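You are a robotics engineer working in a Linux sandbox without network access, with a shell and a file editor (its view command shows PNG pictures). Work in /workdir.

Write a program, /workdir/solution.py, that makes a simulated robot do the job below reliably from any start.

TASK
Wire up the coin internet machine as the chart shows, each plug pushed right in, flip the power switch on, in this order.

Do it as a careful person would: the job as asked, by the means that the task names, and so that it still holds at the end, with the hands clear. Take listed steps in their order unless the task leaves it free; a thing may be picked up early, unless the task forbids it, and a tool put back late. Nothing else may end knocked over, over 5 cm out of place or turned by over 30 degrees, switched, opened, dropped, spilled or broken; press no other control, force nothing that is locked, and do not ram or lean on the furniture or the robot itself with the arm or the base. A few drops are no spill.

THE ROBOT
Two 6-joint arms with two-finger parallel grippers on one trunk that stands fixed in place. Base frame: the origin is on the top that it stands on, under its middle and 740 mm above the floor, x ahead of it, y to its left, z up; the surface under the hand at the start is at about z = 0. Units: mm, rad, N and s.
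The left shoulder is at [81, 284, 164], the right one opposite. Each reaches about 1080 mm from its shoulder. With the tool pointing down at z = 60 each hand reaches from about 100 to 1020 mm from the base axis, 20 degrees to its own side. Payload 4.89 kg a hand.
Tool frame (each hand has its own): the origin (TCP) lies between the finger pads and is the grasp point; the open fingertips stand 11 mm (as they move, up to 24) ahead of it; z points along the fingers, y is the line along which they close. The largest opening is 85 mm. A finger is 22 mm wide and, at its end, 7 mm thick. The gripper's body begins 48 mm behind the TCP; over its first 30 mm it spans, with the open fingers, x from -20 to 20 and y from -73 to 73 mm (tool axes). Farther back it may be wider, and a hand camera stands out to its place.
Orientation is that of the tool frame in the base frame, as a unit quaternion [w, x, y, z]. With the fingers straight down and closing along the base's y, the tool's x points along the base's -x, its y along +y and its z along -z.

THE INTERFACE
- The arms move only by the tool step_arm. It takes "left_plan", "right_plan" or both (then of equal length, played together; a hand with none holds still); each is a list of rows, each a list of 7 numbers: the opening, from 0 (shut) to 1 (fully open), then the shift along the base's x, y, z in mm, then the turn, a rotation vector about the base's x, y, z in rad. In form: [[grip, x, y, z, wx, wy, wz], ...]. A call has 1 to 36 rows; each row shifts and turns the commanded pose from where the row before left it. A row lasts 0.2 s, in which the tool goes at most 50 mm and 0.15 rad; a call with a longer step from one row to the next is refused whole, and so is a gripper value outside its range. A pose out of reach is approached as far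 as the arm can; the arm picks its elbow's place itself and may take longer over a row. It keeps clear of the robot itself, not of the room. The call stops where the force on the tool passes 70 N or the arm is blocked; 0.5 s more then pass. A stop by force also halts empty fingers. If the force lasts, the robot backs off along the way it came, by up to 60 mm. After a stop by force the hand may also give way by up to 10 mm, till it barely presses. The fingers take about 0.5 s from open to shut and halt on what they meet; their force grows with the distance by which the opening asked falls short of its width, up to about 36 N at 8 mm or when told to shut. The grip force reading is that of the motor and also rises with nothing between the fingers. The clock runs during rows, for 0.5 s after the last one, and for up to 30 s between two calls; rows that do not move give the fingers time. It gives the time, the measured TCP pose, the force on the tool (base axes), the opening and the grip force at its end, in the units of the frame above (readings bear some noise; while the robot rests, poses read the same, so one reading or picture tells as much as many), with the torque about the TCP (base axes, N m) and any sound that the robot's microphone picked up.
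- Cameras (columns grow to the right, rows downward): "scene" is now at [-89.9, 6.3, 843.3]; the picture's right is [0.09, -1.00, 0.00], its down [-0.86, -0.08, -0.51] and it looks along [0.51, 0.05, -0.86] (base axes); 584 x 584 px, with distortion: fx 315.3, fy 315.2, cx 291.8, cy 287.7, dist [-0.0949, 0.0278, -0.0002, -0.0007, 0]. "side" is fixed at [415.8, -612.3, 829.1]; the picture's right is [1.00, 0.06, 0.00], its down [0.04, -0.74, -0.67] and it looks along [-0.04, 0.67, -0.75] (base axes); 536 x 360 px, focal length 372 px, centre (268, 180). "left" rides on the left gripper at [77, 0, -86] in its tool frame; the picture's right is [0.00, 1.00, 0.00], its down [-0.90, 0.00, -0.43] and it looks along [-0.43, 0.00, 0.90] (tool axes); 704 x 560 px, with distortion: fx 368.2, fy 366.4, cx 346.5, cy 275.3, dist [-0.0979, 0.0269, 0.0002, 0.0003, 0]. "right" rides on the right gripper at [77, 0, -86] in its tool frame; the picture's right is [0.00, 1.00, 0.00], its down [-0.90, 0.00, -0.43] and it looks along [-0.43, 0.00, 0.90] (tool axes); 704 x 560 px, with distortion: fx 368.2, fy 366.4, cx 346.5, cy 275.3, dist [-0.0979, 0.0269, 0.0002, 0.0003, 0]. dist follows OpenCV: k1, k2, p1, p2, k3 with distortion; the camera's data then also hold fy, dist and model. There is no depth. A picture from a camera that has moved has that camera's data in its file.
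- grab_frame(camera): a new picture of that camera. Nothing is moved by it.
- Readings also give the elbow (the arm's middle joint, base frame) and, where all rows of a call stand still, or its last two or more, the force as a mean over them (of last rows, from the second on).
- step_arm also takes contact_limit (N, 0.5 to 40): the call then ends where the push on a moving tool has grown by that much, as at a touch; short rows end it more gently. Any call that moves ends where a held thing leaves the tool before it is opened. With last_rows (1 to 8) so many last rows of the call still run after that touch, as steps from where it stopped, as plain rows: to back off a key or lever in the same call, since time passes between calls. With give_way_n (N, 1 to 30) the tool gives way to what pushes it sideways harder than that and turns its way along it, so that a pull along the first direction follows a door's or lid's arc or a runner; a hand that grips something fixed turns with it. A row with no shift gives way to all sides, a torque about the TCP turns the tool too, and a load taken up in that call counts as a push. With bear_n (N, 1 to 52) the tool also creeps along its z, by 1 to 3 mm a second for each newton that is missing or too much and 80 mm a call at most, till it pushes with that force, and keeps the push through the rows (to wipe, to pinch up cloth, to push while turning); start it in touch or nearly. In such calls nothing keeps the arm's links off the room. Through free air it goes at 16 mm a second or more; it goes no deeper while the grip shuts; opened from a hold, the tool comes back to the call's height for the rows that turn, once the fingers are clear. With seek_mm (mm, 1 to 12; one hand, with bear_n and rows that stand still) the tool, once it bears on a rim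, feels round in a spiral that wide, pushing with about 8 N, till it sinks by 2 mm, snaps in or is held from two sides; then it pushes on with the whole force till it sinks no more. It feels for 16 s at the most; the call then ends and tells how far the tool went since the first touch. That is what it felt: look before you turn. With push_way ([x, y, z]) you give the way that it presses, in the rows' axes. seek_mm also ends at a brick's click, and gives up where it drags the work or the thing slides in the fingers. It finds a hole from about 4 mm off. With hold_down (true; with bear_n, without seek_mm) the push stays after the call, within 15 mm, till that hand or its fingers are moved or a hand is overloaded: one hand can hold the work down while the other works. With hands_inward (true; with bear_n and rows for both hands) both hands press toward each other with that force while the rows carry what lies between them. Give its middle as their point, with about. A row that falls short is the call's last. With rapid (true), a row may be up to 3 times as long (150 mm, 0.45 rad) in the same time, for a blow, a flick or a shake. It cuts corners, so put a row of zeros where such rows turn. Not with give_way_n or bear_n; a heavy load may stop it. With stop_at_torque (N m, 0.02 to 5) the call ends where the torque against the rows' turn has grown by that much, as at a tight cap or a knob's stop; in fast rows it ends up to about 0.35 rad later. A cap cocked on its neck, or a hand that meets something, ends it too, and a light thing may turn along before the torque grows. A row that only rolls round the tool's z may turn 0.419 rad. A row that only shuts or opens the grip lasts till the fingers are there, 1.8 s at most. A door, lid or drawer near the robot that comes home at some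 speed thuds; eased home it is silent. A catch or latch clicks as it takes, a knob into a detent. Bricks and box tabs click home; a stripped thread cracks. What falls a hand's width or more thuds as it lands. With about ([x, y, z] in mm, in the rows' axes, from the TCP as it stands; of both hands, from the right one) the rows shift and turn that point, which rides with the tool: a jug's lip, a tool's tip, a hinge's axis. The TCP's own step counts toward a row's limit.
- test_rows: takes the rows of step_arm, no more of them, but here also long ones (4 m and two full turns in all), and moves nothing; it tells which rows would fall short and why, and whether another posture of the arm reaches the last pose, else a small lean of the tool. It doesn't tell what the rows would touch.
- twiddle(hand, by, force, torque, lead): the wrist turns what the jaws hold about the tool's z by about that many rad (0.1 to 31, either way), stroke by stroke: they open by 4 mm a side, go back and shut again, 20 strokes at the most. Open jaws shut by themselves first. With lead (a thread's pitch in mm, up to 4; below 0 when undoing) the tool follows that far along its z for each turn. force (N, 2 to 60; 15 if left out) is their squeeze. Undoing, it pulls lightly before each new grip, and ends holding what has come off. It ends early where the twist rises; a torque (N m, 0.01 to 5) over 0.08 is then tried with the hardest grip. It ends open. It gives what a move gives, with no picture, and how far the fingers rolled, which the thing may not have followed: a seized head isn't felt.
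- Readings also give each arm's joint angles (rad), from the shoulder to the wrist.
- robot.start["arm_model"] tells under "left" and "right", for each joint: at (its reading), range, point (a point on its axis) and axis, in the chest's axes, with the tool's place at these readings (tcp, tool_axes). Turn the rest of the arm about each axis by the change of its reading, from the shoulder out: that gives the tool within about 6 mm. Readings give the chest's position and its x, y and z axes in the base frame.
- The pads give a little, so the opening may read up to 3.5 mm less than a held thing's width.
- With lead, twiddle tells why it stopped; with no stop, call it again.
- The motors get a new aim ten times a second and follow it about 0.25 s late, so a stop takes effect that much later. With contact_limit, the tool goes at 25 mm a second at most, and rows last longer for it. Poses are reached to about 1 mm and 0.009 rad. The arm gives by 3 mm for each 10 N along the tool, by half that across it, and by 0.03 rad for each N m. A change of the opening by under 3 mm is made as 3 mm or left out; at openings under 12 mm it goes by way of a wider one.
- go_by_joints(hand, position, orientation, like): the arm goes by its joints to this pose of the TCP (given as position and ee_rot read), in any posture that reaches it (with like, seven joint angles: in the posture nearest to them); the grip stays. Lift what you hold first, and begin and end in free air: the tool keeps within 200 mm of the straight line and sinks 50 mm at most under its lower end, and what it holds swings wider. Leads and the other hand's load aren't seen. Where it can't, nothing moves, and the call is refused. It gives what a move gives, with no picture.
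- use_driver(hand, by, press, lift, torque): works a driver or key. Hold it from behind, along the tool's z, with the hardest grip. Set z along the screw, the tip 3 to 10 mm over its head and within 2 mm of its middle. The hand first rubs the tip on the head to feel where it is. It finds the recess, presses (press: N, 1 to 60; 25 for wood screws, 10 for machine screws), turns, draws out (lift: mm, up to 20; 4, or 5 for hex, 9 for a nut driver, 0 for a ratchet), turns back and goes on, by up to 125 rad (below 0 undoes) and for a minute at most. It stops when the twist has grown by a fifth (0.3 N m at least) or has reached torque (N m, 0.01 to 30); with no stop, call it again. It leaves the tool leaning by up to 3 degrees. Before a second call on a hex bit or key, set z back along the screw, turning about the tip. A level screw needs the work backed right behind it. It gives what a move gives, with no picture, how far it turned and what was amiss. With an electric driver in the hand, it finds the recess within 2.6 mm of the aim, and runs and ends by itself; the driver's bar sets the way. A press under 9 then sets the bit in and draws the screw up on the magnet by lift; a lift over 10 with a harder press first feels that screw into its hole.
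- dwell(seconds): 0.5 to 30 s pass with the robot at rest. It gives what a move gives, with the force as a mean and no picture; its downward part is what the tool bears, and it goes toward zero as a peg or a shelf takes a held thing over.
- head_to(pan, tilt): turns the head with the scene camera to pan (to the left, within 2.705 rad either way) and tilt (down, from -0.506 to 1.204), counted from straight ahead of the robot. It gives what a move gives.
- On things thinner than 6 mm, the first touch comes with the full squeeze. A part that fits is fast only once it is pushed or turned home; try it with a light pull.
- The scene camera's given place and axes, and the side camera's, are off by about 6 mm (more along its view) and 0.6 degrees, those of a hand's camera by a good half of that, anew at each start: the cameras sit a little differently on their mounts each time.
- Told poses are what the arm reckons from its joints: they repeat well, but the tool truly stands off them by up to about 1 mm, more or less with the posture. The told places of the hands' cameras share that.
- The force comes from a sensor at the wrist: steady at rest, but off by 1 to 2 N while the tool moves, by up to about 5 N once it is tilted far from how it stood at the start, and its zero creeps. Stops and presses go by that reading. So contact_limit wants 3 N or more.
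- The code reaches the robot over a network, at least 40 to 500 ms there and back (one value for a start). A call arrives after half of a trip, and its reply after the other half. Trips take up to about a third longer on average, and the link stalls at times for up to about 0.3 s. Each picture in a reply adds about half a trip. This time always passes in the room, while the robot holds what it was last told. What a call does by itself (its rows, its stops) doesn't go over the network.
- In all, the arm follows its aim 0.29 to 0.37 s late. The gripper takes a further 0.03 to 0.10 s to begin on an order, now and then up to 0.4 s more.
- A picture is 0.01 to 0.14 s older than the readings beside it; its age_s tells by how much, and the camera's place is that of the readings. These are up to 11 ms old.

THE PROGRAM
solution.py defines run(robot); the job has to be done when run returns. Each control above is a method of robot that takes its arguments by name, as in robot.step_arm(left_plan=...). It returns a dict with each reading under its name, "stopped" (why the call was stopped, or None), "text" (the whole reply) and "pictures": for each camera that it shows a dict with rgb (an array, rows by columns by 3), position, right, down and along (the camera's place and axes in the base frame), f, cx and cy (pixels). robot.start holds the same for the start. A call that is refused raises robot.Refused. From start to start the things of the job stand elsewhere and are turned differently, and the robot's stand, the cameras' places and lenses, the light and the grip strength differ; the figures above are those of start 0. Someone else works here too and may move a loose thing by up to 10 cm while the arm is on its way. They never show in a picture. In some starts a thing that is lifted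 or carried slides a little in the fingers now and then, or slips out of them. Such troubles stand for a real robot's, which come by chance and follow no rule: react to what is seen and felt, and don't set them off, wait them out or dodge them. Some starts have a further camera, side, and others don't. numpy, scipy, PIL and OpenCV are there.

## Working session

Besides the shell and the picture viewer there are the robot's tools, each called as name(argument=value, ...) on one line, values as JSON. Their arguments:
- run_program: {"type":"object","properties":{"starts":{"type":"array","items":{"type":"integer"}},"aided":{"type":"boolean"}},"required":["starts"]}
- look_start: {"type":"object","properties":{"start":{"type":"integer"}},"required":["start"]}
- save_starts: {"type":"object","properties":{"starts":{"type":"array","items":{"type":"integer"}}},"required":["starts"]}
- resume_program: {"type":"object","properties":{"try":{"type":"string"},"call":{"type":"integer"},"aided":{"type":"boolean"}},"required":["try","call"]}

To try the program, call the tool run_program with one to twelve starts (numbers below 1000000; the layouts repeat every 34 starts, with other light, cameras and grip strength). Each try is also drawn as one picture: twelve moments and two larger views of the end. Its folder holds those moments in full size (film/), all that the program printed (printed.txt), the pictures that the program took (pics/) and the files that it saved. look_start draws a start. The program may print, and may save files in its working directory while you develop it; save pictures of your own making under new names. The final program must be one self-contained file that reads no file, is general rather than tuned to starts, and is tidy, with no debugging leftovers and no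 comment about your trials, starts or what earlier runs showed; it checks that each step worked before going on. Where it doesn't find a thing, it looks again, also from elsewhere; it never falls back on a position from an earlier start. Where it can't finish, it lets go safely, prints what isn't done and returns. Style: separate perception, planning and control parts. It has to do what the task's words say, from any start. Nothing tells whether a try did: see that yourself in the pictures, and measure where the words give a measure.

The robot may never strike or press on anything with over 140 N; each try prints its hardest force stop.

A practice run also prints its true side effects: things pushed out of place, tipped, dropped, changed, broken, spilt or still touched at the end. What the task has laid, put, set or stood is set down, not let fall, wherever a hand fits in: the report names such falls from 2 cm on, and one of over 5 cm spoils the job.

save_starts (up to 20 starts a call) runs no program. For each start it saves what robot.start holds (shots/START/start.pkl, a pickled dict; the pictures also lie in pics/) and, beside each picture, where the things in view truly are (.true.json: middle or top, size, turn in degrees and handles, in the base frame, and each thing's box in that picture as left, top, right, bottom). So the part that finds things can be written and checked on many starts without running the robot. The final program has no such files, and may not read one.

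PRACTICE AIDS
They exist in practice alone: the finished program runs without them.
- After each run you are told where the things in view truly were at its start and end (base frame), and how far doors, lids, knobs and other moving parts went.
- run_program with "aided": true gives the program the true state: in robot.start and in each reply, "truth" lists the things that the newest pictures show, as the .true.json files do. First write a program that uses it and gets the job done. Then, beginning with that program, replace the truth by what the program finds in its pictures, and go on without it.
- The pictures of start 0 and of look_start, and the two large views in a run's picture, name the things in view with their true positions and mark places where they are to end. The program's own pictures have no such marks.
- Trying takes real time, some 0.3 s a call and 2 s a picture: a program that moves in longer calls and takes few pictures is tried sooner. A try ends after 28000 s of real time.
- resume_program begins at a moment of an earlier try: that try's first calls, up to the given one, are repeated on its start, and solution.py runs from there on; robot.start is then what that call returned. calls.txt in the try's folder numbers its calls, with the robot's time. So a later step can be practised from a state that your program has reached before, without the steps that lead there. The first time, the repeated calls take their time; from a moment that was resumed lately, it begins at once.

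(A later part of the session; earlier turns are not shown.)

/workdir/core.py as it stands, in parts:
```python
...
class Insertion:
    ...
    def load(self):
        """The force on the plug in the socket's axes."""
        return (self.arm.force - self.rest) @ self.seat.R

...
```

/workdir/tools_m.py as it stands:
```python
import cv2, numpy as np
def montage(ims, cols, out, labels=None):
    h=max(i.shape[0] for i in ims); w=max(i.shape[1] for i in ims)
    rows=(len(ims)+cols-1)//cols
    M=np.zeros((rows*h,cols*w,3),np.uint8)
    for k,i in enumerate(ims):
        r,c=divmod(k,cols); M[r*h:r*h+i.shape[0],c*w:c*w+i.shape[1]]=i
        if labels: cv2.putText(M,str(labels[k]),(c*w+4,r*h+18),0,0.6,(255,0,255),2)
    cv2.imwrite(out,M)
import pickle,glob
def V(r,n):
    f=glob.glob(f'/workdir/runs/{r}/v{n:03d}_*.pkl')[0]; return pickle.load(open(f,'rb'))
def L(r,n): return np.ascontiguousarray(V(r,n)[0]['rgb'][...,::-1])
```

```bash
cd /workdir && sed -n 830,1250p core.py
```

```text
        options = {} if touch is None else {"contact_limit": touch}
        ran = self.play([*self.steps_through(poses, stride), np.zeros(6)], **options)
        return ran and self.pose.distance(poses[-1]) < 4 and self.pose.angle(poses[-1]) < 3

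    def go(self, poses, stride=45.0, touch=None):
        if not self.follow(poses, stride, touch):
            raise Setback(f"the {self.side} arm stopped short")

    def route_to(self, goal, blocks, onward=()):
        for route in routes(self.side, self.pose, goal):
            if path_is_clear([self.pose, *route], OPENING, blocks, 18) and self.reaches([*route, *onward]):
                return route
        return None

    def travel(self, goals, blocks):
        """Goes through free air to the first of the goals that it can reach."""
        for goal in goals:
            route = self.route_to(goal, blocks) if clearance(goal, OPENING, blocks) > 8 else None
            if route:
                return self.go(route)
        raise Setback(f"the {self.side} arm finds no way")

    def settle_at(self, goal):
        self.go([goal], stride=10)
        if self.pose.distance(goal) > 0.6:
            self.go([goal], stride=10)

    def nudge(self, shift):
        """A small shift of the aim, then a rest so that the force reads steadily."""
        return self.play([np.r_[shift, 0, 0, 0], *[np.zeros(6)] * 2])

    def grip(self, opening):
        self.opening = opening
        self.play([np.zeros(6)] * 2)


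class Insertion:
    """Pushes a held plug into a socket, feeling for the hole where the pin meets the face."""

    OFFSETS = ((0, 0), (0, 1.3), (0, -1.3), (1.2, 0), (-1.2, 0), (0, 2.6), (0, -2.6), (0, 3.9), (0, -3.9))
    PROBE_FORCE, HOME_FORCE, MOST_FORCE = 13.0, 27.0, 55.0

    def __init__(self, arm, hold, seat, colour):
        self.arm, self.hold, self.seat = arm, hold, seat
        self.pin = PIN_LENGTH[colour]
        self.rest = arm.force
        self.snapped = False

    @property
    def short(self):
        """How far the plug still is from its seat."""
        return -self.seat.local((self.arm.pose @ self.hold.inverse()).p)[0]

    @property
    def load(self):
        """The force on the plug in the socket's axes."""
        return (self.arm.force - self.rest) @ self.seat.R

    def advance(self, distance):
        """A step inward that also yields to the hole's walls."""
        sideways = np.clip(0.1 * self.load[1:], -0.6, 0.6) if self.short < self.pin - 1.5 else np.zeros(2)
        self.arm.nudge(self.seat.R @ np.r_[distance, sideways])
        self.snapped |= "snap" in self.arm.readings["text"]

    def unload(self):
        for _ in range(3):
            if self.load[0] < -3:
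                self.advance(0.85 * ARM_GIVE * self.load[0])

    def enters(self, across, up):
        self.arm.settle_at(self.seat.ahead(-self.pin - 3, across, up) @ self.hold)
        self.rest = self.arm.force
        self.advance(4.5)
        while -self.load[0] < self.PROBE_FORCE and self.short > self.pin - 5:
            self.advance(1.8)
        return self.short < self.pin - 2.2

    def drive_home(self):
        for _ in range(25):
            force = -self.load[0]
            if force > (self.HOME_FORCE if self.snapped else self.MOST_FORCE) or self.short < -3.5:
                break
            self.advance(2.0)
        self.unload()
        return self.snapped

    def run(self):
        for across, up in self.OFFSETS:
            if self.enters(across, up) and self.drive_home():
                return True
            self.unload()
            self.arm.nudge(-(self.pin + 3 - self.short) * self.seat.R[:, 0])
        return False


class Job:
    def __init__(self, robot):
        self.robot = robot
        readings = dict(robot.start)
        self.arms = {side: Arm(robot, side, readings) for side in SIDES}
        self.machine = None
        self.loose = {colour: [] for colour in CHART}
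        self.seated = {}
        self.switched_on = False

    @property
    def blocks(self):
        return list(self.machine.blocks.values()) if self.machine else []

    def use(self, side):
        """Gives one arm the table, with the other out of its way."""
        for arm in self.arms.values():
            if arm.side != side and arm.pose.distance(parking(arm.side)) > 20:
                arm.travel([parking(arm.side)], self.blocks)
        return self.arms[side]

    # ---- looking ---------------------------------------------------------------------

    def survey_machine(self):
        views = []
        for shift in ((0, 0), (60, -120), (-40, 100)):
            for side, arm in self.arms.items():
                lookout = Pose(station(side).p + (shift[0], shift[1] * SIDES[side], 30), pointing_down(-12))
                if arm.follow([lookout]):
                    views.append(arm.look())
            self.machine = find_machine(views)
            if self.machine:
                return
        raise Setback("the machine is not in sight")

    def calibrate_arm(self, side):
        arm, views = self.use(side), []
        for attempt in range(3):
            try:
                for lookout in socket_lookouts(side, self.machine, attempt):
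                    arm.travel([lookout, lookout.shifted(20, -40 * SIDES[side], 20)], self.blocks)
                    views.append(arm.look())
                arm.correction, arm.machine = calibrate(views, self.machine)
                self.machine = arm.machine
                return
            except Setback:
                continue
        raise Setback("the sockets are not in sight")

    def look_down(self, side, spot, height=235.0):
        """Looks at the table around a spot and brings the list of loose plugs up to date."""
        arm = self.use(side)
        arm.travel(lookouts(side, spot, height), self.blocks)
        table = TableMap(arm.look(), arm.machine)
        for colour, known in self.loose.items():
            seats = [arm.machine.seat(name) for name in CHART[colour] if name in self.seated]
            if len(seats) == 2:
                known.clear()
                continue
            taken = [table.view.on_level(table.view.project(seat.p), BODY[2])[0] for seat in seats]
            found = [plug for plug, _ in table.plugs(colour) if all(np.linalg.norm(plug.p - p) > 15 for p in taken)]
            unseen = [plug for plug in known if not table.view.shows(plug.p, self.blocks, margin=14, border=25)
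                      and all(plug.distance(other) > 30 for other in found)]
            known[:] = (found + unseen)[:2 - len(seats)]
        return table

    def search(self, colour, count):
        """Looks over the table from one place after another until that many plugs of a colour are known."""
        middle = self.machine.seat(CHART[colour][0]).towards(self.machine.seat(CHART[colour][1]), 0.5).p
        spots = [(middle[0] - 90, middle[1]), *((x, y) for x in (330, 430, 230) for y in (260, -260, 0))]
        for spot in spots:
            if len(self.loose[colour]) < count:
                self.look_down("left" if spot[1] >= 0 else "right", spot, 320)
        if not self.loose[colour]:
            raise Setback(f"no {colour} plug is in sight")

    # ---- one plug --------------------------------------------------------------------

    def open_sockets(self, colour):
        return [name for name in CHART[colour] if name not in self.seated]

    def choose_grasp(self, colour, plug, socket, table, side, failures):
        machine = table.machine
        seat = machine.seat(socket)
        around = Surroundings(plug, colour, table, sum(self.loose.values(), []), self.seated)
        mate = next((machine.seat(name) for name in CHART[colour] if name in self.seated), None)
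        spots = free_spots(around, seat, mate, [arm.base for arm in self.arms.values()])
        for grasp in grasp_options(around, seat, side, failures):
            arm = self.arms[grasp.side]
            for grasp.spot in [None] if grasp.direct else spots:
                hover, *down = grasp.way_down(plug)
                way = grasp.way_on(plug, seat, colour) + ([seat.ahead(8)] if grasp.direct else [])
                onward = [pose @ grasp.hold for pose in way]
                if not path_is_clear([down[-1], *onward[:-1]], 16.0, self.blocks, 3):
                    continue
                if arm.route_to(hover, self.blocks, down + onward):
                    return grasp
        raise Setback(f"no grasp reaches the {colour} plug")

    def take(self, grasp, colour, plug, top_view):
        """Takes a plug from the table; gives the tool's pose in the plug's frame."""
        arm = self.use(grasp.side)
        arm.opening = grasp.opening
        hover, *down = grasp.way_down(plug)
        route = arm.route_to(hover, self.blocks, down)
        if not route:
            raise Setback(f"no way to the {colour} plug")
        arm.go(route)
        view = arm.look()
        seen, match = match_plug(view, colour, plug.p, arm.machine)
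        if match < 0.5 or seen.distance(plug) > 7 or seen.angle(plug) > 15:
            raise Setback(f"the {colour} plug is not where it was")
        plug = seen
        _, near, tool = grasp.way_down(plug)
        arm.go([near], stride=25)
        if not arm.follow([tool], stride=4, touch=6):
            if arm.pose.distance(tool) > 4.5:
                raise Setback(f"the fingers meet something beside the {colour} plug")
            arm.follow([arm.pose.ahead(z=-1)])
        arm.grip(0.0)
        if not 12.5 < arm.width < 17.8:
            raise Setback(f"the fingers do not close on the {colour} plug alone")
        view = arm.look()
        offset = view.tool.local(plug.p)[1]
        held, match = fit_plug([view], colour, plug.shifted(*-offset * view.tool.R[:, 1]), arm.machine, IN_HAND, True)
        if match < 0.4:
            raise Setback(f"the {colour} plug is not between the fingers")
        return held.inverse() @ view.tool

    def carry(self, arm, hold, way):
        if not arm.follow([pose @ hold for pose in way], stride=20, touch=9) or arm.width < 12:
            raise Setback("the plug is held back or has left the fingers")

    def release(self, arm):
        """Opens the fingers and draws them off upward."""
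        arm.grip(23.0)
        away = arm.pose.ahead(z=-22)
        arm.follow([away, away.ahead(z=-15).raised_to(HOVER_HEIGHT)], stride=20)
        arm.opening, arm.way_back = OPENING, None

    def plug_in(self, arm, hold, colour, socket):
        seat = arm.machine.seat(socket)
        view = arm.look()
        expected = view.tool @ hold.inverse()
        held, match = fit_plug([view], colour, expected, arm.machine, IN_HAND, True)
        if match < 0.4 or abs(expected.local(held.p)[0]) > 2.0:
            raise Setback(f"the {colour} plug has slid in the fingers")
        hole = find_hole(view, arm.machine.socket(socket), SOCKETS[socket][1], 5, upper_part=True)
        if hole is not None:
            seat = seat.ahead(y=seat.local(hole)[1] - expected.local(held.p)[1])
        if not Insertion(arm, hold, seat, colour).run():
            raise Setback(f"the {colour} plug does not go into {socket}")
        self.seated[socket] = colour

    def let_go(self, arm):
        """Lays what the hand may hold back where it came from, and lifts the hand."""
        if arm.opening == 0 and arm.width > 3 and arm.way_back:
            *way, down = arm.way_back
            if arm.pose.p[2] > down.p[2] + 12:
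                arm.follow([arm.pose.shifted(*-8 * self.machine.pose.R[:, 0]).raised_to(way[0].p[2]), *way], 20, 12)
            arm.follow([arm.pose.shifted(z=down.p[2] + 0.5 - arm.pose.p[2])], stride=3, touch=4)
        if arm.pose.p[2] < HOVER_HEIGHT - 5 or arm.opening == 0:
            self.release(arm)

    def join_next(self, colour, failures):
        """One attempt at the next plug of a lead: into its socket, or else to a better place."""
        sockets = self.open_sockets(colour)
        self.search(colour, len(sockets))
        plug, socket = next_end(colour, self.loose[colour], sockets, self.machine)
        side = "left" if self.machine.seat(socket).p[1] + plug.p[1] >= 0 else "right"
        table = self.look_down(side, plug.p)
        if not self.loose[colour]:
            raise Setback(f"the {colour} plug has gone")
        plug, socket = next_end(colour, self.loose[colour], sockets, self.machine)
        grasp = self.choose_grasp(colour, plug, socket, table, side, failures)
        arm = self.arms[grasp.side]
        try:
            hold = self.take(grasp, colour, plug, table.view)
            way = grasp.way_on(arm.pose @ hold.inverse(), arm.machine.seat(socket), colour)
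            arm.way_back = [*(pose @ hold for pose in way[2::-1]), arm.pose]
            self.carry(arm, hold, way)
            self.loose[colour].remove(plug)
            if grasp.direct:
                self.plug_in(arm, hold, colour, socket)
            else:
                self.loose[colour].append(grasp.spot)
            self.release(arm)
        except Setback:
            failures[grasp.direct] += 1
            self.let_go(arm)
            raise

    def wire(self, colour):
        failures, left = {True: 0, False: 0}, None
        for _ in range(16):
            if left != len(self.open_sockets(colour)):
                failures, left = {True: 0, False: 0}, len(self.open_sockets(colour))
            if not left:
                return
            try:
                self.join_next(colour, failures)
            except Setback as setback:
                print(f"Trying again: {setback}.")
        if self.open_sockets(colour):
            raise Setback(f"the {colour} lead could not be plugged in")

    # ---- the check of all plugs ------------------------------------------------------

    def measure_gaps(self):
        """Looks down on the sockets, two at a time; gives how far each plug stands out beyond the others."""
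        names = sorted(self.seated, key=lambda name: SOCKETS[name][0])
        gaps = {}
        for side, half in (("right", names[:4]), ("left", names[4:])):
            arm = self.use(side)
            for pair in (half[:2], half[2:]):
                middle = np.mean([arm.machine.seat(name).p for name in pair], axis=0)
                for shift in (-45, -75):
                    if all(gaps.get(name) is not None for name in pair):
                        break
                    arm.travel(lookouts(side, middle + (shift, 0, 0), 205), self.blocks)
                    view = arm.look()
                    for name in pair:
                        if gaps.get(name) is None:
                            gaps[name] = seat_gap(view, self.seated[name], arm.machine.seat(name), arm.machine)
            usual = np.clip(np.median([gaps[name] for name in half if gaps[name] is not None] or [0]), -3, 1.5)
            gaps.update({name: gaps[name] - usual for name in half if gaps[name] is not None})
        return gaps

    def push_again(self, socket, gap):
        """Takes hold of a plug that stands out of its socket and pushes it home."""
        side = "left" if self.machine.seat(socket).p[1] >= 0 else "right"
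        arm = self.use(side)
        seat = arm.machine.seat(socket)
        for lean in (15, 10, 5):
            grasp = Grasp(side, True, lean, -4, LOW_GAP, OPENING)
            hover, *down = grasp.way_down(seat.ahead(-gap))
            route = arm.route_to(hover, self.blocks, [*down, seat.ahead(8) @ grasp.hold])
            if route and clearance(seat @ grasp.hold, OPENING, self.blocks) > 1.5:
                arm.go(route)
                if arm.follow(down, stride=5, touch=6):
                    arm.grip(0.0)
                    Insertion(arm, grasp.hold, seat, self.seated[socket]).drive_home()
                return self.release(arm)

    def all_seated(self):
        """Checks every plug; one that stands out is pushed again, one that has come out counts as loose."""
        gaps = self.measure_gaps()
        for socket, gap in gaps.items():
            if gap is None:
                del self.seated[socket]
            elif gap > 1.8:
                self.push_again(socket, gap)
        return all(gap is not None and gap <= 1.8 for gap in gaps.values())

    # ---- the switch ------------------------------------------------------------------

    def read_switch(self, arm):
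        spot = arm.machine.pose.place(SWITCH_PIVOT)
        for back, tilt in ((40, 5), (10, -10), (70, 15)):
            arm.travel([Pose(spot + (-back, 0, 120), pointing_down(tilt))], self.blocks)
            state = switch_is_on(arm.look(), arm.machine)
            if state is not None:
                return state
        raise Setback("the switch is not in sight")

    def flip_switch(self):
        arm = self.use("left")
        for extra in (0.0, 2.0, 4.0):
            if self.read_switch(arm):
                self.switched_on = True
                return
            machine = arm.machine
            axes = machine.pose.R @ pointing_down(10)
            way = -machine.pose.R[:, 1]
            start = Pose(machine.knob(False) - 24 * way - (0, 0, 9), axes).ahead(z=-FINGERTIP)
            travel = np.linalg.norm(machine.knob(True) - machine.knob(False)) + 24 - KNOB_RADIUS - 14.5 + extra
            arm.opening = 0.0
            arm.go([start.shifted(z=35)])
            arm.go([start], stride=5, touch=8)
            rest, clicked = arm.force, False
            for _ in range(20):
                gone, force = (arm.pose.p - start.p) @ way, (rest - arm.force) @ way
                if gone > travel - 1 or force > (12 if clicked and gone > travel - 5 else 50):
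                    break
                arm.nudge(3.5 * way)
                clicked |= "click" in arm.readings["text"]
            arm.follow([start, start.shifted(z=45)], stride=15)
            arm.opening = OPENING
        self.switched_on = self.read_switch(arm)

    # ---- the whole job ---------------------------------------------------------------

    def run(self):
        self.survey_machine()
        for side in ("right", "left"):
            self.calibrate_arm(side)
        for _ in range(4):
            for colour in CHART:
                self.wire(colour)
            if self.all_seated():
                return self.flip_switch()
        raise Setback("not every plug stays right in")

    def finish(self):
        """Takes both hands clear and says what is left undone."""
        for arm in self.arms.values():
            try:
                self.let_go(arm)
                arm.travel([parking(arm.side), station(arm.side)], self.blocks)
            except (Setback, self.robot.Refused):
                print(f"The {arm.side} arm stays where it is.")
        undone = [f"{colour} plug into {name}" for colour in CHART for name in self.open_sockets(colour)]
        undone += [] if self.switched_on else ["power switch on"]
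        print("Not done: " + ", ".join(undone) if undone else "The machine is wired up and switched on.")


def run(robot):
    job = Job(robot)
    try:
        job.run()
    except (Setback, robot.Refused) as reason:
        print(f"Stopping: {reason}.")
    job.finish()
```

```bash
cd /workdir && cat devwrap.py dv.py solution.py; ls runs; nproc; free -g
```

```text
"""development only: runs core with logging"""
import core, pickle, time, traceback, numpy as np, cv2, builtins
from core import *
np.set_printoptions(precision=1,suppress=True,linewidth=250)
S=dict(t=0,n=0,call=0,truth=None,ins=[],f=None,events=[])
def log(*a): print('%6.1f c%-3d'%(S['t'],S['call']),*a,file=S['f'],flush=True)
def tplugs(col):
    return [(np.array(x['centre'])+turn('z',x['yaw']+90)[:,0]*(10-PIN_LENGTH[col])/2,x['yaw']+90,x['tilt'],x['foot_top_z']) for x in (S['truth'] or []) if x['name']==col+' plug']
def terr(col,p):
    t=tplugs(col)
    if not t: return ''
    b=min(t,key=lambda x:np.linalg.norm(x[0]-p.p)); return 'TRUE d%s h%.0f tilt%s z%s'%(p.local(b[0]),(b[1]-p.heading+180)%360-180,b[2],b[3])
class Proxy:
    def __init__(s,r): s.r=r; s.start=r.start; s.Refused=r.Refused
    def __getattr__(s,name):
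        f=getattr(s.r,name)
        def call(**kw):
            S['call']+=1
            try: o=f(**kw)
            except s.Refused as e: log('REFUSED',name,e); raise
            S['t']=o.get('time_s',S['t'])
            if o.get('truth') is not None: S['truth']=o['truth']
            if name=='test_rows' and 'every row' not in o['text']: log('   test:',list(kw)[0][:5],o['text'][:170].replace('\n',' '))
            if name=='step_arm':
                ex=[l for l in o['text'].split('\n') if l and not l.startswith(('time_s','left_','right_','chest','head','left j','right j'))]
                if ex: log('   step:',list(kw)[0][:5],' | '.join(ex)[:220])
            return o
        return call
def wrap(owner,name,after=None,before=None):
    if not hasattr(owner,name): return
    f=getattr(owner,name)
    def g(*a,**k):
        if before: before(*a,**k)
        r=f(*a,**k)
        if after: after(r,*a,**k)
        return r
    setattr(owner,name,g)
def saved(v,arm):
    S['n']+=1; p=dict(v.picture); p['rgb']=cv2.imencode('.png',np.asarray(p['rgb']))[1]
    pickle.dump(dict(pic=p,corr=arm.correction,mount=(arm.mount.p,arm.mount.R),w=arm.width,machine=arm.machine and (arm.machine.pose.p,arm.machine.pose.R),truth=S['truth']),open('v%03d.pkl'%S['n'],'wb'))
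    log('view',S['n'],arm.side,arm.pose.p,'w',arm.width,'tool-told',v.tool.p-arm.pose.p)
def install():
    wrap(Arm,'look',saved)
    wrap(core,'find_machine',lambda r,*a: log('rough machine',r and r.pose.p))
    wrap(core,'calibrate',lambda r,*a: log('calib',r[0][:3],np.degrees(r[0][3:])*10,r[1].pose.p,'%.2f'%r[1].pose.heading))
    wrap(Job,'look_down',lambda r,j,*a: log('  loose',' ; '.join('%s %s %.0f'%(c[:4],p.p[:2].round(),p.heading) for c,l in j.loose.items() for p in l)))
    wrap(Job,'choose_grasp',lambda g,j,col,plug,sock,*a: log('GRASP',col,plug.p,'%.0f'%plug.heading,'->',sock,{k:(v if k!='spot' else v and v.p) for k,v in vars(g).items()}) or (g.direct or S['events'].append('reloc-'+col)))
    def fit(r,views,col,plug,m,free,held=False):
        if held: log('  held fit',col,'d',plug.local(r[0].p),'q%.2f'%r[1],terr(col,r[0]))
    wrap(core,'fit_plug',fit)
    wrap(Job,'take',lambda h,j,g,col,*a: log('  took',col,'w',j.arms[g.side].width,'plug in tool',h.inverse().p,'F',j.arms[g.side].force))
    def hole(r,v,sock,kind,reach,upper_part=False):
        if upper_part: log('  hole',r if r is None else sock.local(r))
    wrap(core,'find_hole',hole)
    def adv(r,i,d):
        p=i.seat.local((i.arm.pose@i.hold.inverse()).p); log('    push %4.1f'%d,'short %.1f depth %.1f'%(i.short,i.pin-i.short),'yz',p[1:],'F',i.load,'SNAP' if 'snap' in i.arm.readings['text'] else '')
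        if 'snap' in i.arm.readings['text']: S['ins'].append('%s/%.0fN/%s'%(S['tries'],S['peak'],'%.1f,%.1f'%tuple(p[1:])))
        S['peak']=max(S.get('peak',0),-i.load[0])
    wrap(Insertion,'advance',adv)
    wrap(Insertion,'run',None,lambda i:S.update(tries=0))
    wrap(Insertion,'enters',lambda r,i,*a: log('  enters',a,r),lambda *a:S.update(tries=S['tries']+1,peak=0))
    wrap(core,'seat_gap',lambda r,v,c,seat,m: log('gap',c,seat.p[1].round(),r and round(r,1)))
    wrap(Job,'push_again',None,lambda j,s,g: S['events'].append('repush '+s))
    def nudge(r,a,d):
        if a.width<3: log('    nudge',a.pose.p,a.force)
    wrap(Arm,'nudge',nudge)
    wrap(core,'switch_is_on',lambda r,*a: log('switch',r))
    def pr(*a):
        log('PRINT',*a); S['events'].append(' '.join(map(str,a)).replace('Trying again: ',''))
    core.print=pr
def run(robot):
    S['f']=open('log.txt','w'); S['truth']=robot.start.get('truth'); install(); t=time.time()
    try: core.run(Proxy(robot))
    except Exception: log(traceback.format_exc()); S['events'].append(traceback.format_exc()[-400:])
    log('SUMMARY',S['events'],S['ins'])
    print('t=%.0f real=%.0f'%(S['t'],time.time()-t),' | '.join(S['events'])[-600:])
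import pickle,cv2,numpy as np,glob,core
from core import *
from tools_m import montage
np.set_printoptions(precision=2,suppress=True,linewidth=200)
def rd(run):
    g=sorted(glob.glob(f'/workdir/runs/{run}')); return g[-1]
def load(run,n):
    d=pickle.load(open(f'{rd(run)}/v{n:03d}.pkl','rb')); p=dict(d['pic']); p['rgb']=cv2.imdecode(p['rgb'],1)
    v=View(p,d['corr'],Pose(*d['mount']),d['w']); v.truth=d['truth']; v.machine=d['machine'] and Machine(Pose(*d['machine'])); return v
def bgr(v): return np.ascontiguousarray(v.picture['rgb'][...,::-1])
if __name__=='__main__':
    import sys
    run=sys.argv[1]; ns=[int(x) for x in sys.argv[2:]]
    k=1 if len(ns)<=2 else .75 if len(ns)<=6 else .6
    montage([cv2.resize(bgr(load(run,n))[:460],None,fx=k,fy=k,interpolation=cv2.INTER_AREA) for n in ns],2 if len(ns) in(2,4) else min(len(ns),3 if len(ns)<=9 else 4),'/workdir/tmp/a.png',labels=ns)
import sys; sys.path.insert(0,'/workdir')
from devwrap import run
003_start0
004_start0
005_start8
006_start1
007_start0
007_start10
007_start19
007_start27
007_start3
007_start9
008_start0
009_start12
009_start14
009_start2
009_start25
009_start27
009_start4
009_start7
009_start9
2
               total        used        free      shared  buff/cache   available
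Mem:               3           0           3           0           0           3
Swap:              0           0           0
```

```bash
cd /workdir && grep -v "push \|nudge" runs/009_start4/log.txt | cut -c1-260 | sed -n 1,140p; python dv.py 009_start4 7 24 30 31 32 33 34 35 36
```

```text
   1.8 c2   view 1 left [400.  239.9 370.2] w 28.2 tool-told [-0.3 -0.2 -0.5]
   3.6 c4   view 2 right [ 400.1 -240.1  369.7] w 27.5 tool-told [-0.4  0.  -0.2]
   3.6 c4   rough machine [429.  -63.5   0. ]
   9.0 c9   view 3 right [319.  -60.6 200.2] w 27.5 tool-told [ 0.1 -0.   0. ]
  10.9 c12  view 4 right [358.9 -89.6 110.3] w 27.5 tool-told [-0.3  0.6  0.1]
  13.2 c15  view 5 right [359.1 -20.2 109.8] w 27.5 tool-told [-0.4 -0.2  0.4]
  13.2 c15  calib [-1.2 -1.4  2.2] [ 3.6  0.2 -2.8] [426.5 -65.7  -0.1] 0.07
  21.0 c20  view 6 left [316.3  59.9 200.1] w 28.2 tool-told [-0.2  0.  -0.5]
  22.9 c23  view 7 left [356.6  90.6 109.6] w 28.2 tool-told [-0.1 -0.3  0.1]
  25.2 c26  view 8 left [356.5  19.7 110.4] w 28.2 tool-told [0.3 0.2 0. ]
  25.2 c26  calib [ 0.9 -1.9 -0. ] [-1.4 -0.2  2.6] [426.5 -64.8   0.1] -0.02
  28.4 c29  view 9 left [390.3 239.5 320.2] w 28.2 tool-told [-0.3  0.2 -0.5]
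  28.4 c29    loose grey [329. 204.] -23 ; grey [378. 324.] -22 ; red [267. 123.] 13 ; red [301. -13.] 13 ; yell [373. 145.] -3 ; yell [364. -95.] -2
  30.7 c32  view 10 left [397.3 204.2 234.1] w 28.2 tool-told [-0.6  0.2 -0.7]
  30.7 c32    loose grey [328. 204.] -22 ; grey [378. 324.] -22 ; red [267. 123.] 13 ; red [301. -13.] 14 ; yell [372. 145.] -2 ; yell [364. -95.] -2
  30.7 c33  GRASP grey [328.2 204.    7. ] -22 -> timer COIN {'side': 'left', 'direct': True, 'lean': 15, 'slide': -2, 'gap': 1.8, 'opening': 28.0, 'flipped': False, 'cost': 0.0, 'spot': None}
  33.7 c36  view 11 left [309.5 211.9  95.4] w 28.2 tool-told [-0.3 -0.5 -0.2]
  38.8 c40  view 12 left [321.3 207.4  28.2] w 16.0 tool-told [-0.2 -0.  -0.2]
  38.8 c40    held fit grey d [-0.1  0.6  0. ] q0.83 TRUE d[ 1.3  0.4 -0. ] h0 tilt90 z[0.0, 14.0]
  38.8 c40    took grey w 16.0 plug in tool [-2.4  0.6 22.4] F [-1.1 -0.3  0. ]
  45.4 c42  view 13 left [377.3 189.6  60.8] w 16.0 tool-told [ 0.2  0.1 -0.1]
  45.4 c42    held fit grey d [0.6 0.  0. ] q0.76 TRUE d[ 0.8 -0.4  0.3] h0 tilt90 z[33.0, 47.0]
  45.4 c42    hole [ 0.   0.3 -0.2]
  54.8 c49    enters (0, 0) True
  61.4 c54     step: left_ heard: snap
  74.6 c64  view 14 left [445.9 324.3 234.8] w 28.2 tool-told [-0.4 -0.2 -0.4]
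  74.6 c64    loose grey [379. 321.] -4 ; red [300. -14.] 14 ; red [267. 123.] 13 ; yell [372. 145.] -2 ; yell [364. -95.] -2
  74.6 c65  GRASP grey [378.6 320.6   7. ] -4 -> coin PULSE {'side': 'left', 'direct': True, 'lean': 15, 'slide': -2, 'gap': 1.8, 'opening': 28.0, 'flipped': False, 'cost': 0.0, 'spot': None}
  78.7 c68  view 15 left [359.  321.4  94.7] w 28.2 tool-told [-0.1  0.1 -0.1]
  83.8 c72  view 16 left [371.  321.4  27.2] w 16.0 tool-told [0.1 0.2 0.2]
  83.8 c72    held fit grey d [0.1 1.  0. ] q0.75 TRUE d[ 2.  -0.8 -0. ] h0 tilt90 z[0.0, 14.0]
  83.8 c72    took grey w 16.0 plug in tool [-2.4  1.  21.7] F [-1.1  0.3  0.5]
  89.6 c74  view 17 left [379.6 289.6  60.7] w 16.0 tool-told [-0.  -0.1  0.1]
  89.6 c74    held fit grey d [-0.3 -0.2  0. ] q0.70 TRUE d[ 1.8 -0.3 -0.5] h0 tilt90 z[33.0, 47.0]
  89.6 c74    hole [0. 0. 0.]
  98.9 c81    enters (0, 0) True
 105.5 c86     step: left_ heard: snap
 121.6 c97  view 18 right [368.2 -13.9 234.9] w 27.5 tool-told [ 0.   0.  -0.1]
 121.6 c97    loose red [302. -14.] 14 ; red [268. 122.] 14 ; yell [365. -96.] -2 ; yell [373. 145.] -2 ; gree [ 349. -233.] 32
 121.6 c98  GRASP red [302.2 -13.8   7. ] 14 -> supply 5 V {'side': 'right', 'direct': True, 'lean': 15, 'slide': -2, 'gap': 1.8, 'opening': 28.0, 'flipped': False, 'cost': 0.0, 'spot': None}
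 124.7 c101 view 19 right [283.4 -18.4  95.7] w 27.5 tool-told [-0.3  0.4  0.2]
 129.7 c105 view 20 right [294.1 -15.6  27.7] w 16.0 tool-told [-0.4  0.3  0.1]
 129.7 c105   held fit red d [-0.1 -0.2  0. ] q0.91 TRUE d[1.3 0.3 0. ] h2 tilt89 z[0.0, 15.0]
 129.7 c105   took red w 16.0 plug in tool [-2.6 -0.2 22.2] F [0.1 0.6 0. ]
 137.4 c107 view 21 right [382.2 -10.9  60.7] w 16.0 tool-told [-0.1 -0.  -0.1]
 137.4 c107   held fit red d [ 0. -0.  0.] q0.92 TRUE d[0.7 1.2 0.2] h1 tilt89 z[33.0, 48.0]
 137.4 c107   hole [-0.  -0.2  0.2]
 146.8 c114   enters (0, 0) True
 150.8 c117    step: right heard: snap
 166.0 c128 view 22 left [335.7 122.  235.4] w 28.2 tool-told [-0.3  0.2 -0.6]
 166.0 c128   loose red [271. 122.] 32 ; yell [373. 145.] -1 ; yell [364. -95.] -3 ; gree [ 349. -233.] 32
 166.0 c129 GRASP red [271.2 122.1   7. ] 32 -> timer POWER {'side': 'left', 'direct': True, 'lean': 15, 'slide': -2, 'gap': 1.8, 'opening': 22.0, 'flipped': False, 'cost': 0.6, 'spot': None}
 169.1 c132 view 23 left [255.2 112.   94.7] w 22.1 tool-told [ 0.1  0.5 -0.3]
 174.1 c136 view 24 left [263.8 116.8  27.6] w 16.0 tool-told [ 0.3  0.3 -0. ]
 174.1 c136   held fit red d [0.1 0.7 0. ] q0.93 TRUE d[ 0.7 -0.7 -0. ] h0 tilt90 z[0.0, 14.0]
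 174.1 c136   took red w 16.0 plug in tool [-3.   0.7 22.1] F [-0.8  0.   0.1]
 183.1 c138 view 25 left [382.5 135.3  60.6] w 16.0 tool-told [-0.1  0.  -0.3]
 183.1 c138   held fit red d [-0.2  0.1 -0. ] q0.92 TRUE d[ 1.2 -0.1  0.3] h-0 tilt90 z[33.0, 47.0]
 183.1 c138   hole [0. 0. 0.]
 191.1 c144   enters (0, 0) True
 193.8 c146    step: left_ heard: snap
 212.2 c160 view 26 right [430.9 -95.7 235.2] w 28.2 tool-told [ 0.   0.  -0.3]
 212.2 c160   loose yell [364. -95.] -2 ; yell [372. 145.] -2 ; gree [ 349. -233.] 32
 212.2 c161 GRASP yellow [364.  -95.3   7. ] -2 -> router LAN {'side': 'right', 'direct': True, 'lean': 15, 'slide': -2, 'gap': 1.8, 'opening': 28.0, 'flipped': False, 'cost': 0.0, 'spot': None}
 215.0 c164 view 27 right [344.1 -94.3  94.9] w 28.2 tool-told [-0.1 -0.   0.2]
 220.0 c168 view 28 right [355.6 -96.3  27.8] w 16.0 tool-told [-0.1 -0.1  0.1]
 220.0 c168   held fit yellow d [ 0.4 -0.3  0. ] q0.94 TRUE d[1.2 1.1 0. ] h-0 tilt90 z[0.0, 14.0]
 220.0 c168   took yellow w 16.0 plug in tool [-3.  -0.3 22.4] F [0.5 0.7 0.2]
 229.1 c170 view 29 right [ 379.5 -209.5   61. ] w 16.0 tool-told [-0.3 -0.1  0.4]
 229.1 c170   held fit yellow d [-0.5  0.1 -0. ] q0.90 TRUE d[ 1.  -0.2  0.5] h-0 tilt90 z[33.0, 48.0]
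 229.1 c170   hole [0.  0.  0.2]
 235.8 c175   enters (0, 0) True
 241.1 c179    step: right heard: snap
 258.2 c192 view 30 left [439.9 145.2 233.7] w 28.2 tool-told [-0.2 -0.  -0.2]
 258.2 c192   loose yell [372. 136.] 48 ; gree [ 349. -233.] 32
 258.2 c193 GRASP yellow [372.3 135.7   7. ] 48 -> timer NET {'side': 'left', 'direct': True, 'lean': 15, 'slide': -7, 'gap': 1.8, 'opening': 22.0, 'flipped': False, 'cost': 27.425, 'spot': None}
 261.5 c196 view 31 left [355.9 117.5  96.1] w 22.1 tool-told [0.2 0.8 0.1]
 269.8 c201 PRINT Trying again: the fingers do not close on the yellow plug alone.
 272.4 c204 view 32 left [440.7 135.6 234.6] w 28.2 tool-told [-0.2  0.3 -0.6]
 272.4 c204   loose yell [385. 150.] 56 ; gree [ 349. -233.] 32
 272.4 c205 GRASP yellow [384.8 149.7   7. ] 56 -> timer NET {'side': 'left', 'direct': False, 'lean': 42, 'slide': -9.75, 'gap': 5.2, 'opening': 22.0, 'flipped': False, 'cost': 41.975, 'spot': array([352.6,  40.2,   7. ])}
 276.5 c208 view 33 left [354.1 102.1  95. ] w 22.1 tool-told [0.2 0.8 0.3]
 281.8 c212 view 34 left [371.2 127.7  31.2] w 16.0 tool-told [-0.1  1.  -0.1]
 281.8 c212   held fit yellow d [1.7 0.5 0. ] q0.86 TRUE d[ 0.8 -2.   0. ] h-3 tilt90 z[0.0, 15.0]
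 281.8 c212   took yellow w 16.0 plug in tool [-4.1  0.5 36.2] F [-2.7  2.6  3.4]
 284.2 c213    step: left_ stopped in row 4 (left hand): the force on the tool changed by as much as was asked; the commanded pose now lies on the row's line, as far along as the tool got
 285.6 c214    step: left_ stopped in row 1 (left hand): the force on the tool changed by as much as was asked; the commanded pose now lies on the row's line, as far along as the tool got
 287.9 c215    step: left_ stopped in row 8 (left hand): the force on the tool changed by as much as was asked; the commanded pose now lies on the row's line, as far along as the tool got
 291.0 c217 PRINT Trying again: the plug is held back or has left the fingers.
 294.2 c220 view 35 left [453.5 149.9 234.9] w 27.5 tool-told [-0.4 -0.2 -0.5]
 294.2 c220   loose yell [377. 146.] 55 ; gree [ 349. -233.] 32
 294.2 c221 GRASP yellow [377.2 145.7   7. ] 55 -> timer NET {'side': 'left', 'direct': True, 'lean': 27, 'slide': -7, 'gap': 5.2, 'opening': 22.0, 'flipped': False, 'cost': 38.625, 'spot': None}
 298.0 c224 view 36 left [355.9 113.5  95. ] w 21.8 tool-told [-0.1  0.9  0.1]
 303.0 c228 view 37 left [367.9 130.8  32.8] w 16.6 tool-told [ 0.3  0.8 -0.1]
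 303.0 c228   held fit yellow d [ 5.8 -0.4  0. ] q0.84 TRUE d[-2.9 -2.3  2. ] h-6 tilt90 z[0.0, 17.0]
 303.0 c228   took yellow w 16.6 plug in tool [-9.2 -0.4 33.5] F [-0.9  0.4  1.8]
 305.8 c229    step: left_ stopped in row 4 (left hand): the force on the tool changed by as much as was asked; the commanded pose now lies on the row's line, as far along as the tool got
 307.1 c230    step: left_ stopped in row 2 (left hand): the force on the tool changed by as much as was asked; the commanded pose now lies on the row's line, as far along as the tool got
 310.1 c231    step: left_ stopped in row 11 (left hand): the force on the tool changed by as much as was asked; the commanded pose now lies on the row's line, as far along as the tool got
 313.4 c233 PRINT Trying again: the plug is held back or has left the fingers.
 316.4 c236 view 38 left [445.6 146.  235.1] w 28.5 tool-told [-0.3  0.1 -0.4]
 316.4 c236   loose yell [374. 146.] 54 ; gree [ 349. -233.] 32
 316.4 c237 GRASP yellow [373.7 146.5   7. ] 54 -> timer NET {'side': 'left', 'direct': False, 'lean': 30, 'slide': -11.25, 'gap': 1.8, 'opening': 22.0, 'flipped': False, 'cost': 39.775, 'spot': array([352.6,  50.2,   7. ])}
 320.3 c240 view 39 left [347.1 109.1  95.4] w 22.4 tool-told [ 0.3  0.8 -0. ]
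 325.3 c244 view 40 left [361.3 127.4  28.6] w 16.0 tool-told [0.1 0.9 0. ]
 325.3 c244   held fit yellow d [3.4 0.  0. ] q0.81 TRUE d[ 1.2 -1.3 -0. ] h-3 tilt90 z[0.0, 14.0]
 325.3 c244   took yellow w 16.0 plug in tool [-11.7   0.   31.7] F [-1.3  1.4  3.8]
 328.4 c245    step: left_ stopped in row 5 (left hand): the force on the tool changed by as much as was asked; the commanded pose now lies on the row's line, as far along as the tool got
 329.8 c246    step: left_ stopped in row 2 (left hand): the force on the tool changed by as much as was asked; the commanded pose now lies on the row's line, as far along as the tool got
 337.0 c249 PRINT Trying again: the plug is held back or has left the fingers.
 340.0 c252 view 41 left [441.6 146.7 235.3] w 28.2 tool-told [-0.2 -0.2 -0.6]
 340.0 c252   loose yell [372. 149.] 56 ; gree [ 349. -233.] 32
 340.0 c253 GRASP yellow [371.6 149.1   7. ] 56 -> timer NET {'side': 'left', 'direct': True, 'lean': 15, 'slide': -2, 'gap': 5.2, 'opening': 22.0, 'flipped': False, 'cost': 38.8, 'spot': None}
 343.8 c256 view 42 left [360.8 132.3  94.4] w 22.1 tool-told [ 0.1  0.8 -0. ]
 346.6 c258    step: left_ stopped in row 3 (left hand): the force on the tool changed by as much as was asked; the commanded pose now lies on the row's line, as far along as the tool got
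 349.3 c260 PRINT Trying again: the fingers meet something beside the yellow plug.
 352.1 c263 view 43 left [439.3 149.3 235.2] w 28.2 tool-told [-0.3  0.4 -0.3]
 352.1 c263   loose yell [372. 149.] 56 ; gree [ 349. -233.] 32
 352.1 c264 GRASP yellow [371.6 148.8   7. ] 56 -> timer NET {'side': 'left', 'direct': False, 'lean': 30, 'slide': 3.75, 'gap': 5.2, 'opening': 22.0, 'flipped': False, 'cost': 39.5, 'spot': array([352.6,  50.2,   7. ])}
 356.1 c267 view 44 left [354.5 123.6  95.7] w 22.1 tool-told [0.3 0.7 0. ]
 359.0 c269    step: left_ stopped in row 4 (left hand): the force on the tool changed by as much as was asked; the commanded pose now lies on the row's line, as far along as the tool got
 361.9 c271 PRINT Trying again: the fingers meet something beside the yellow plug.
 364.9 c274 view 45 left [440.  148.4 235.1] w 28.2 tool-told [-0.3 -0.1 -0.5]
 364.9 c274   loose yell [372. 148.] 56 ; gree [ 349. -233.] 32
 364.9 c275 GRASP yellow [372.  147.8   7. ] 56 -> timer NET {'side': 'left', 'direct': True, 'lean': 15, 'slide': -2, 'gap': 5.2, 'opening': 22.0, 'flipped': False, 'cost': 42.2, 'spot': None}
 368.7 c278 view 46 left [360.6 131.2  95.1] w 22.1 tool-told [-0.   0.8 -0. ]
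 371.6 c280    step: left_ stopped in row 4 (left hand): the force on the tool changed by as much as was asked; the commanded pose now lies on the row's line, as far along as the tool got
 374.4 c282 PRINT Trying again: the fingers meet something beside the yellow plug.
 377.2 c285 view 47 left [440.7 147.6 235.4] w 28.2 tool-told [-0.6 -0.1 -0.8]
 377.2 c285   loose yell [372. 148.] 56 ; gree [ 349. -233.] 32
 377.2 c286 GRASP yellow [371.8 147.7   7. ] 56 -> timer NET {'side': 'left', 'direct': False, 'lean': 30, 'slide': 3.75, 'gap': 5.2, 'opening': 22.0, 'flipped': False, 'cost': 46.099999999999994, 'spot': array([352.6,  50.2,   7. ])}
 381.2 c289 view 48 left [354.4 122.8  95.5] w 22.1 tool-told [0.1 0.8 0.2]
 384.0 c291    step: left_ stopped in row 3 (left hand): the force on the tool changed by as much as was asked; the commanded pose now lies on the row's line, as far along as the tool got
 386.9 c293 PRINT Trying again: the fingers meet something beside the yellow plug.
 389.9 c296 view 49 left [439.6 147.4 234.9] w 28.2 tool-told [-0.1  0.1 -0.6]
 389.9 c296   loose yell [372. 148.] 56 ; gree [ 349. -233.] 32
 389.9 c297 GRASP yellow [372.2 147.8   7. ] 56 -> timer NET {'side': 'left', 'direct': False, 'lean': 30, 'slide': 3.75, 'gap': 5.2, 'opening': 22.0, 'flipped': False, 'cost': 47.7, 'spot': array([352.6,  50.2,   7. ])}
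 394.0 c300 view 50 left [354.3 122.8  95. ] w 22.1 tool-told [0.3 0.5 0.2]
 396.8 c302    step: left_ stopped in row 4 (left hand): the force on the tool changed by as much as was asked; the commanded pose now lies on the row's line, as far along as the tool got
 399.7 c304 PRINT Trying again: the fingers meet something beside the yellow plug.
```

View /workdir/tmp/a.png

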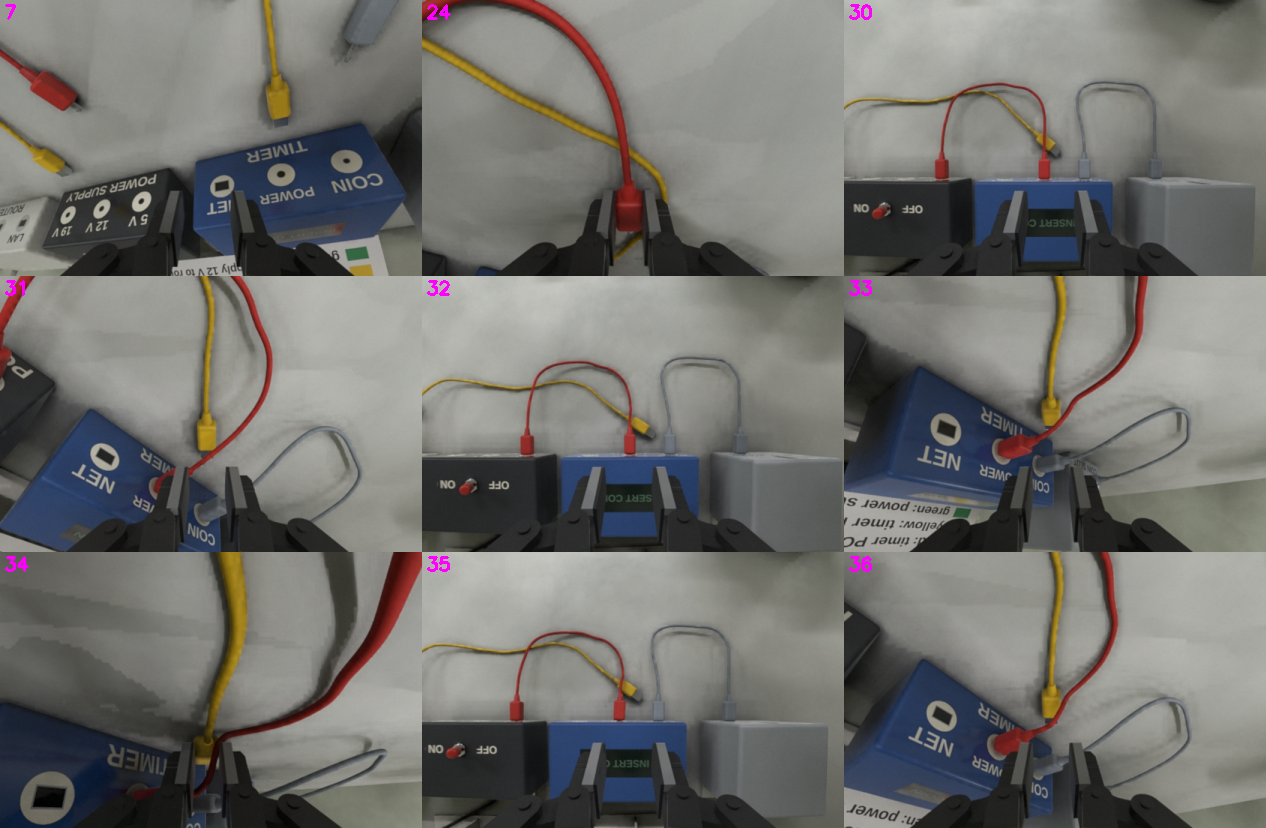

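```bash
cd /workdir && ls shots/4 shots/4/pics && python - <<'E'
import json,glob,numpy as np
from core import *
f=glob.glob('shots/4/pics/*scene*.true.json')[0]
d=json.load(open(f)); print(type(d)); 
L=d if isinstance(d,list) else d.get('things',d)
for x in L: print(str(x)[:260])
E
```

```text
shots/4:
pics
start.pkl

shots/4/pics:
000_left.json
000_left.png
000_left.true.json
000_right.json
000_right.png
000_right.true.json
000_scene.json
000_scene.png
000_scene.true.json
000_side.json
000_side.png
000_side.true.json
<class 'dict'>
{'name': 'grey lead', 'centre': [270.0, 299.0, 3.0], 'corners': [[359.0, 333.0, 7.0], [262.0, 358.0, 2.0], [222.0, 262.0, 2.0], [309.0, 212.0, 7.0]], 'top_z': 7.0, 'box': [160, 294, 210, 337]}
{'name': 'grey plug', 'centre': [381.0, 323.0, 7.0], 'size': [16.0, 14.0, 52.0], 'yaw': -112.0, 'tilt': 90, 'foot_top_z': [0.0, 14.0], 'box': [171, 280, 179, 294]}
{'name': 'grey plug', 'centre': [332.0, 203.0, 7.0], 'size': [16.0, 14.0, 52.0], 'yaw': -112.0, 'tilt': 90, 'foot_top_z': [0.0, 14.0], 'box': [209, 290, 217, 306]}
{'name': 'red lead', 'centre': [196.0, 33.0, 4.0], 'corners': [[282.0, -18.0, 8.0], [248.0, 117.0, 7.0], [159.0, 80.0, 2.0], [184.0, -28.0, 4.0]], 'top_z': 8.0, 'box': [241, 307, 295, 353]}
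{'name': 'red plug', 'centre': [269.0, 123.0, 7.0], 'size': [16.0, 14.0, 48.0], 'yaw': -76.0, 'tilt': 90, 'foot_top_z': [0.0, 14.0], 'box': [236, 307, 244, 322]}
{'name': 'red plug', 'centre': [303.0, -13.0, 7.0], 'size': [16.0, 14.0, 48.0], 'yaw': -77.0, 'tilt': 89, 'foot_top_z': [0.0, 15.0], 'box': [281, 294, 288, 307]}
{'name': 'yellow lead', 'centre': [267.0, 29.0, 3.0], 'corners': [[352.0, 146.0, 7.0], [253.0, 135.0, 2.0], [246.0, -77.0, 2.0], [343.0, -94.0, 7.0]], 'top_z': 7.0, 'box': [231, 287, 312, 325]}
{'name': 'yellow plug', 'centre': [375.0, 145.0, 7.0], 'size': [16.0, 14.0, 51.0], 'yaw': -92.0, 'tilt': 90, 'foot_top_z': [0.0, 14.0], 'box': [229, 276, 235, 291]}
{'name': 'yellow plug', 'centre': [367.0, -95.0, 7.0], 'size': [16.0, 14.0, 51.0], 'yaw': -92.0, 'tilt': 90, 'foot_top_z': [0.0, 14.0], 'box': [306, 272, 312, 287]}
{'name': 'green lead', 'centre': [318.0, -365.0, 3.0], 'corners': [[434.0, -404.0, 7.0], [332.0, -244.0, 7.0], [261.0, -299.0, 2.0], [344.0, -443.0, 2.0]], 'top_z': 7.0, 'box': [358, 255, 419, 306]}
{'name': 'green plug', 'centre': [350.0, -232.0, 7.0], 'size': [16.0, 14.0, 48.0], 'yaw': -58.0, 'tilt': 90, 'foot_top_z': [0.0, 14.0], 'box': [348, 275, 360, 287]}
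{'name': 'green plug', 'centre': [452.0, -393.0, 7.0], 'size': [16.0, 14.0, 48.0], 'yaw': -58.0, 'tilt': 90, 'foot_top_z': [0.0, 14.0], 'box': [389, 245, 401, 256]}
{'name': 'power switch', 'centre': [463.0, -57.0, 100.0], 'handles': [[463.0, -55.0, 104.0]], 'moves': 'turns', 'axis': [1.0, 0.0, 0.0], 'pivot': [463.0, -65.0, 82.0], 'now': -25.0, 'shut_open': [-25.0, 25.0], 'box': [291, 234, 297, 241]}
{'name': 'wiring chart', 'centre': [671.0, 32.0, 163.0], 'size': [420.0, 183.0, 325.0], 'yaw': -88.0, 'tilt': 0, 'foot_top_z': [0.0, 325.0], 'box': [175, 113, 327, 233]}
```

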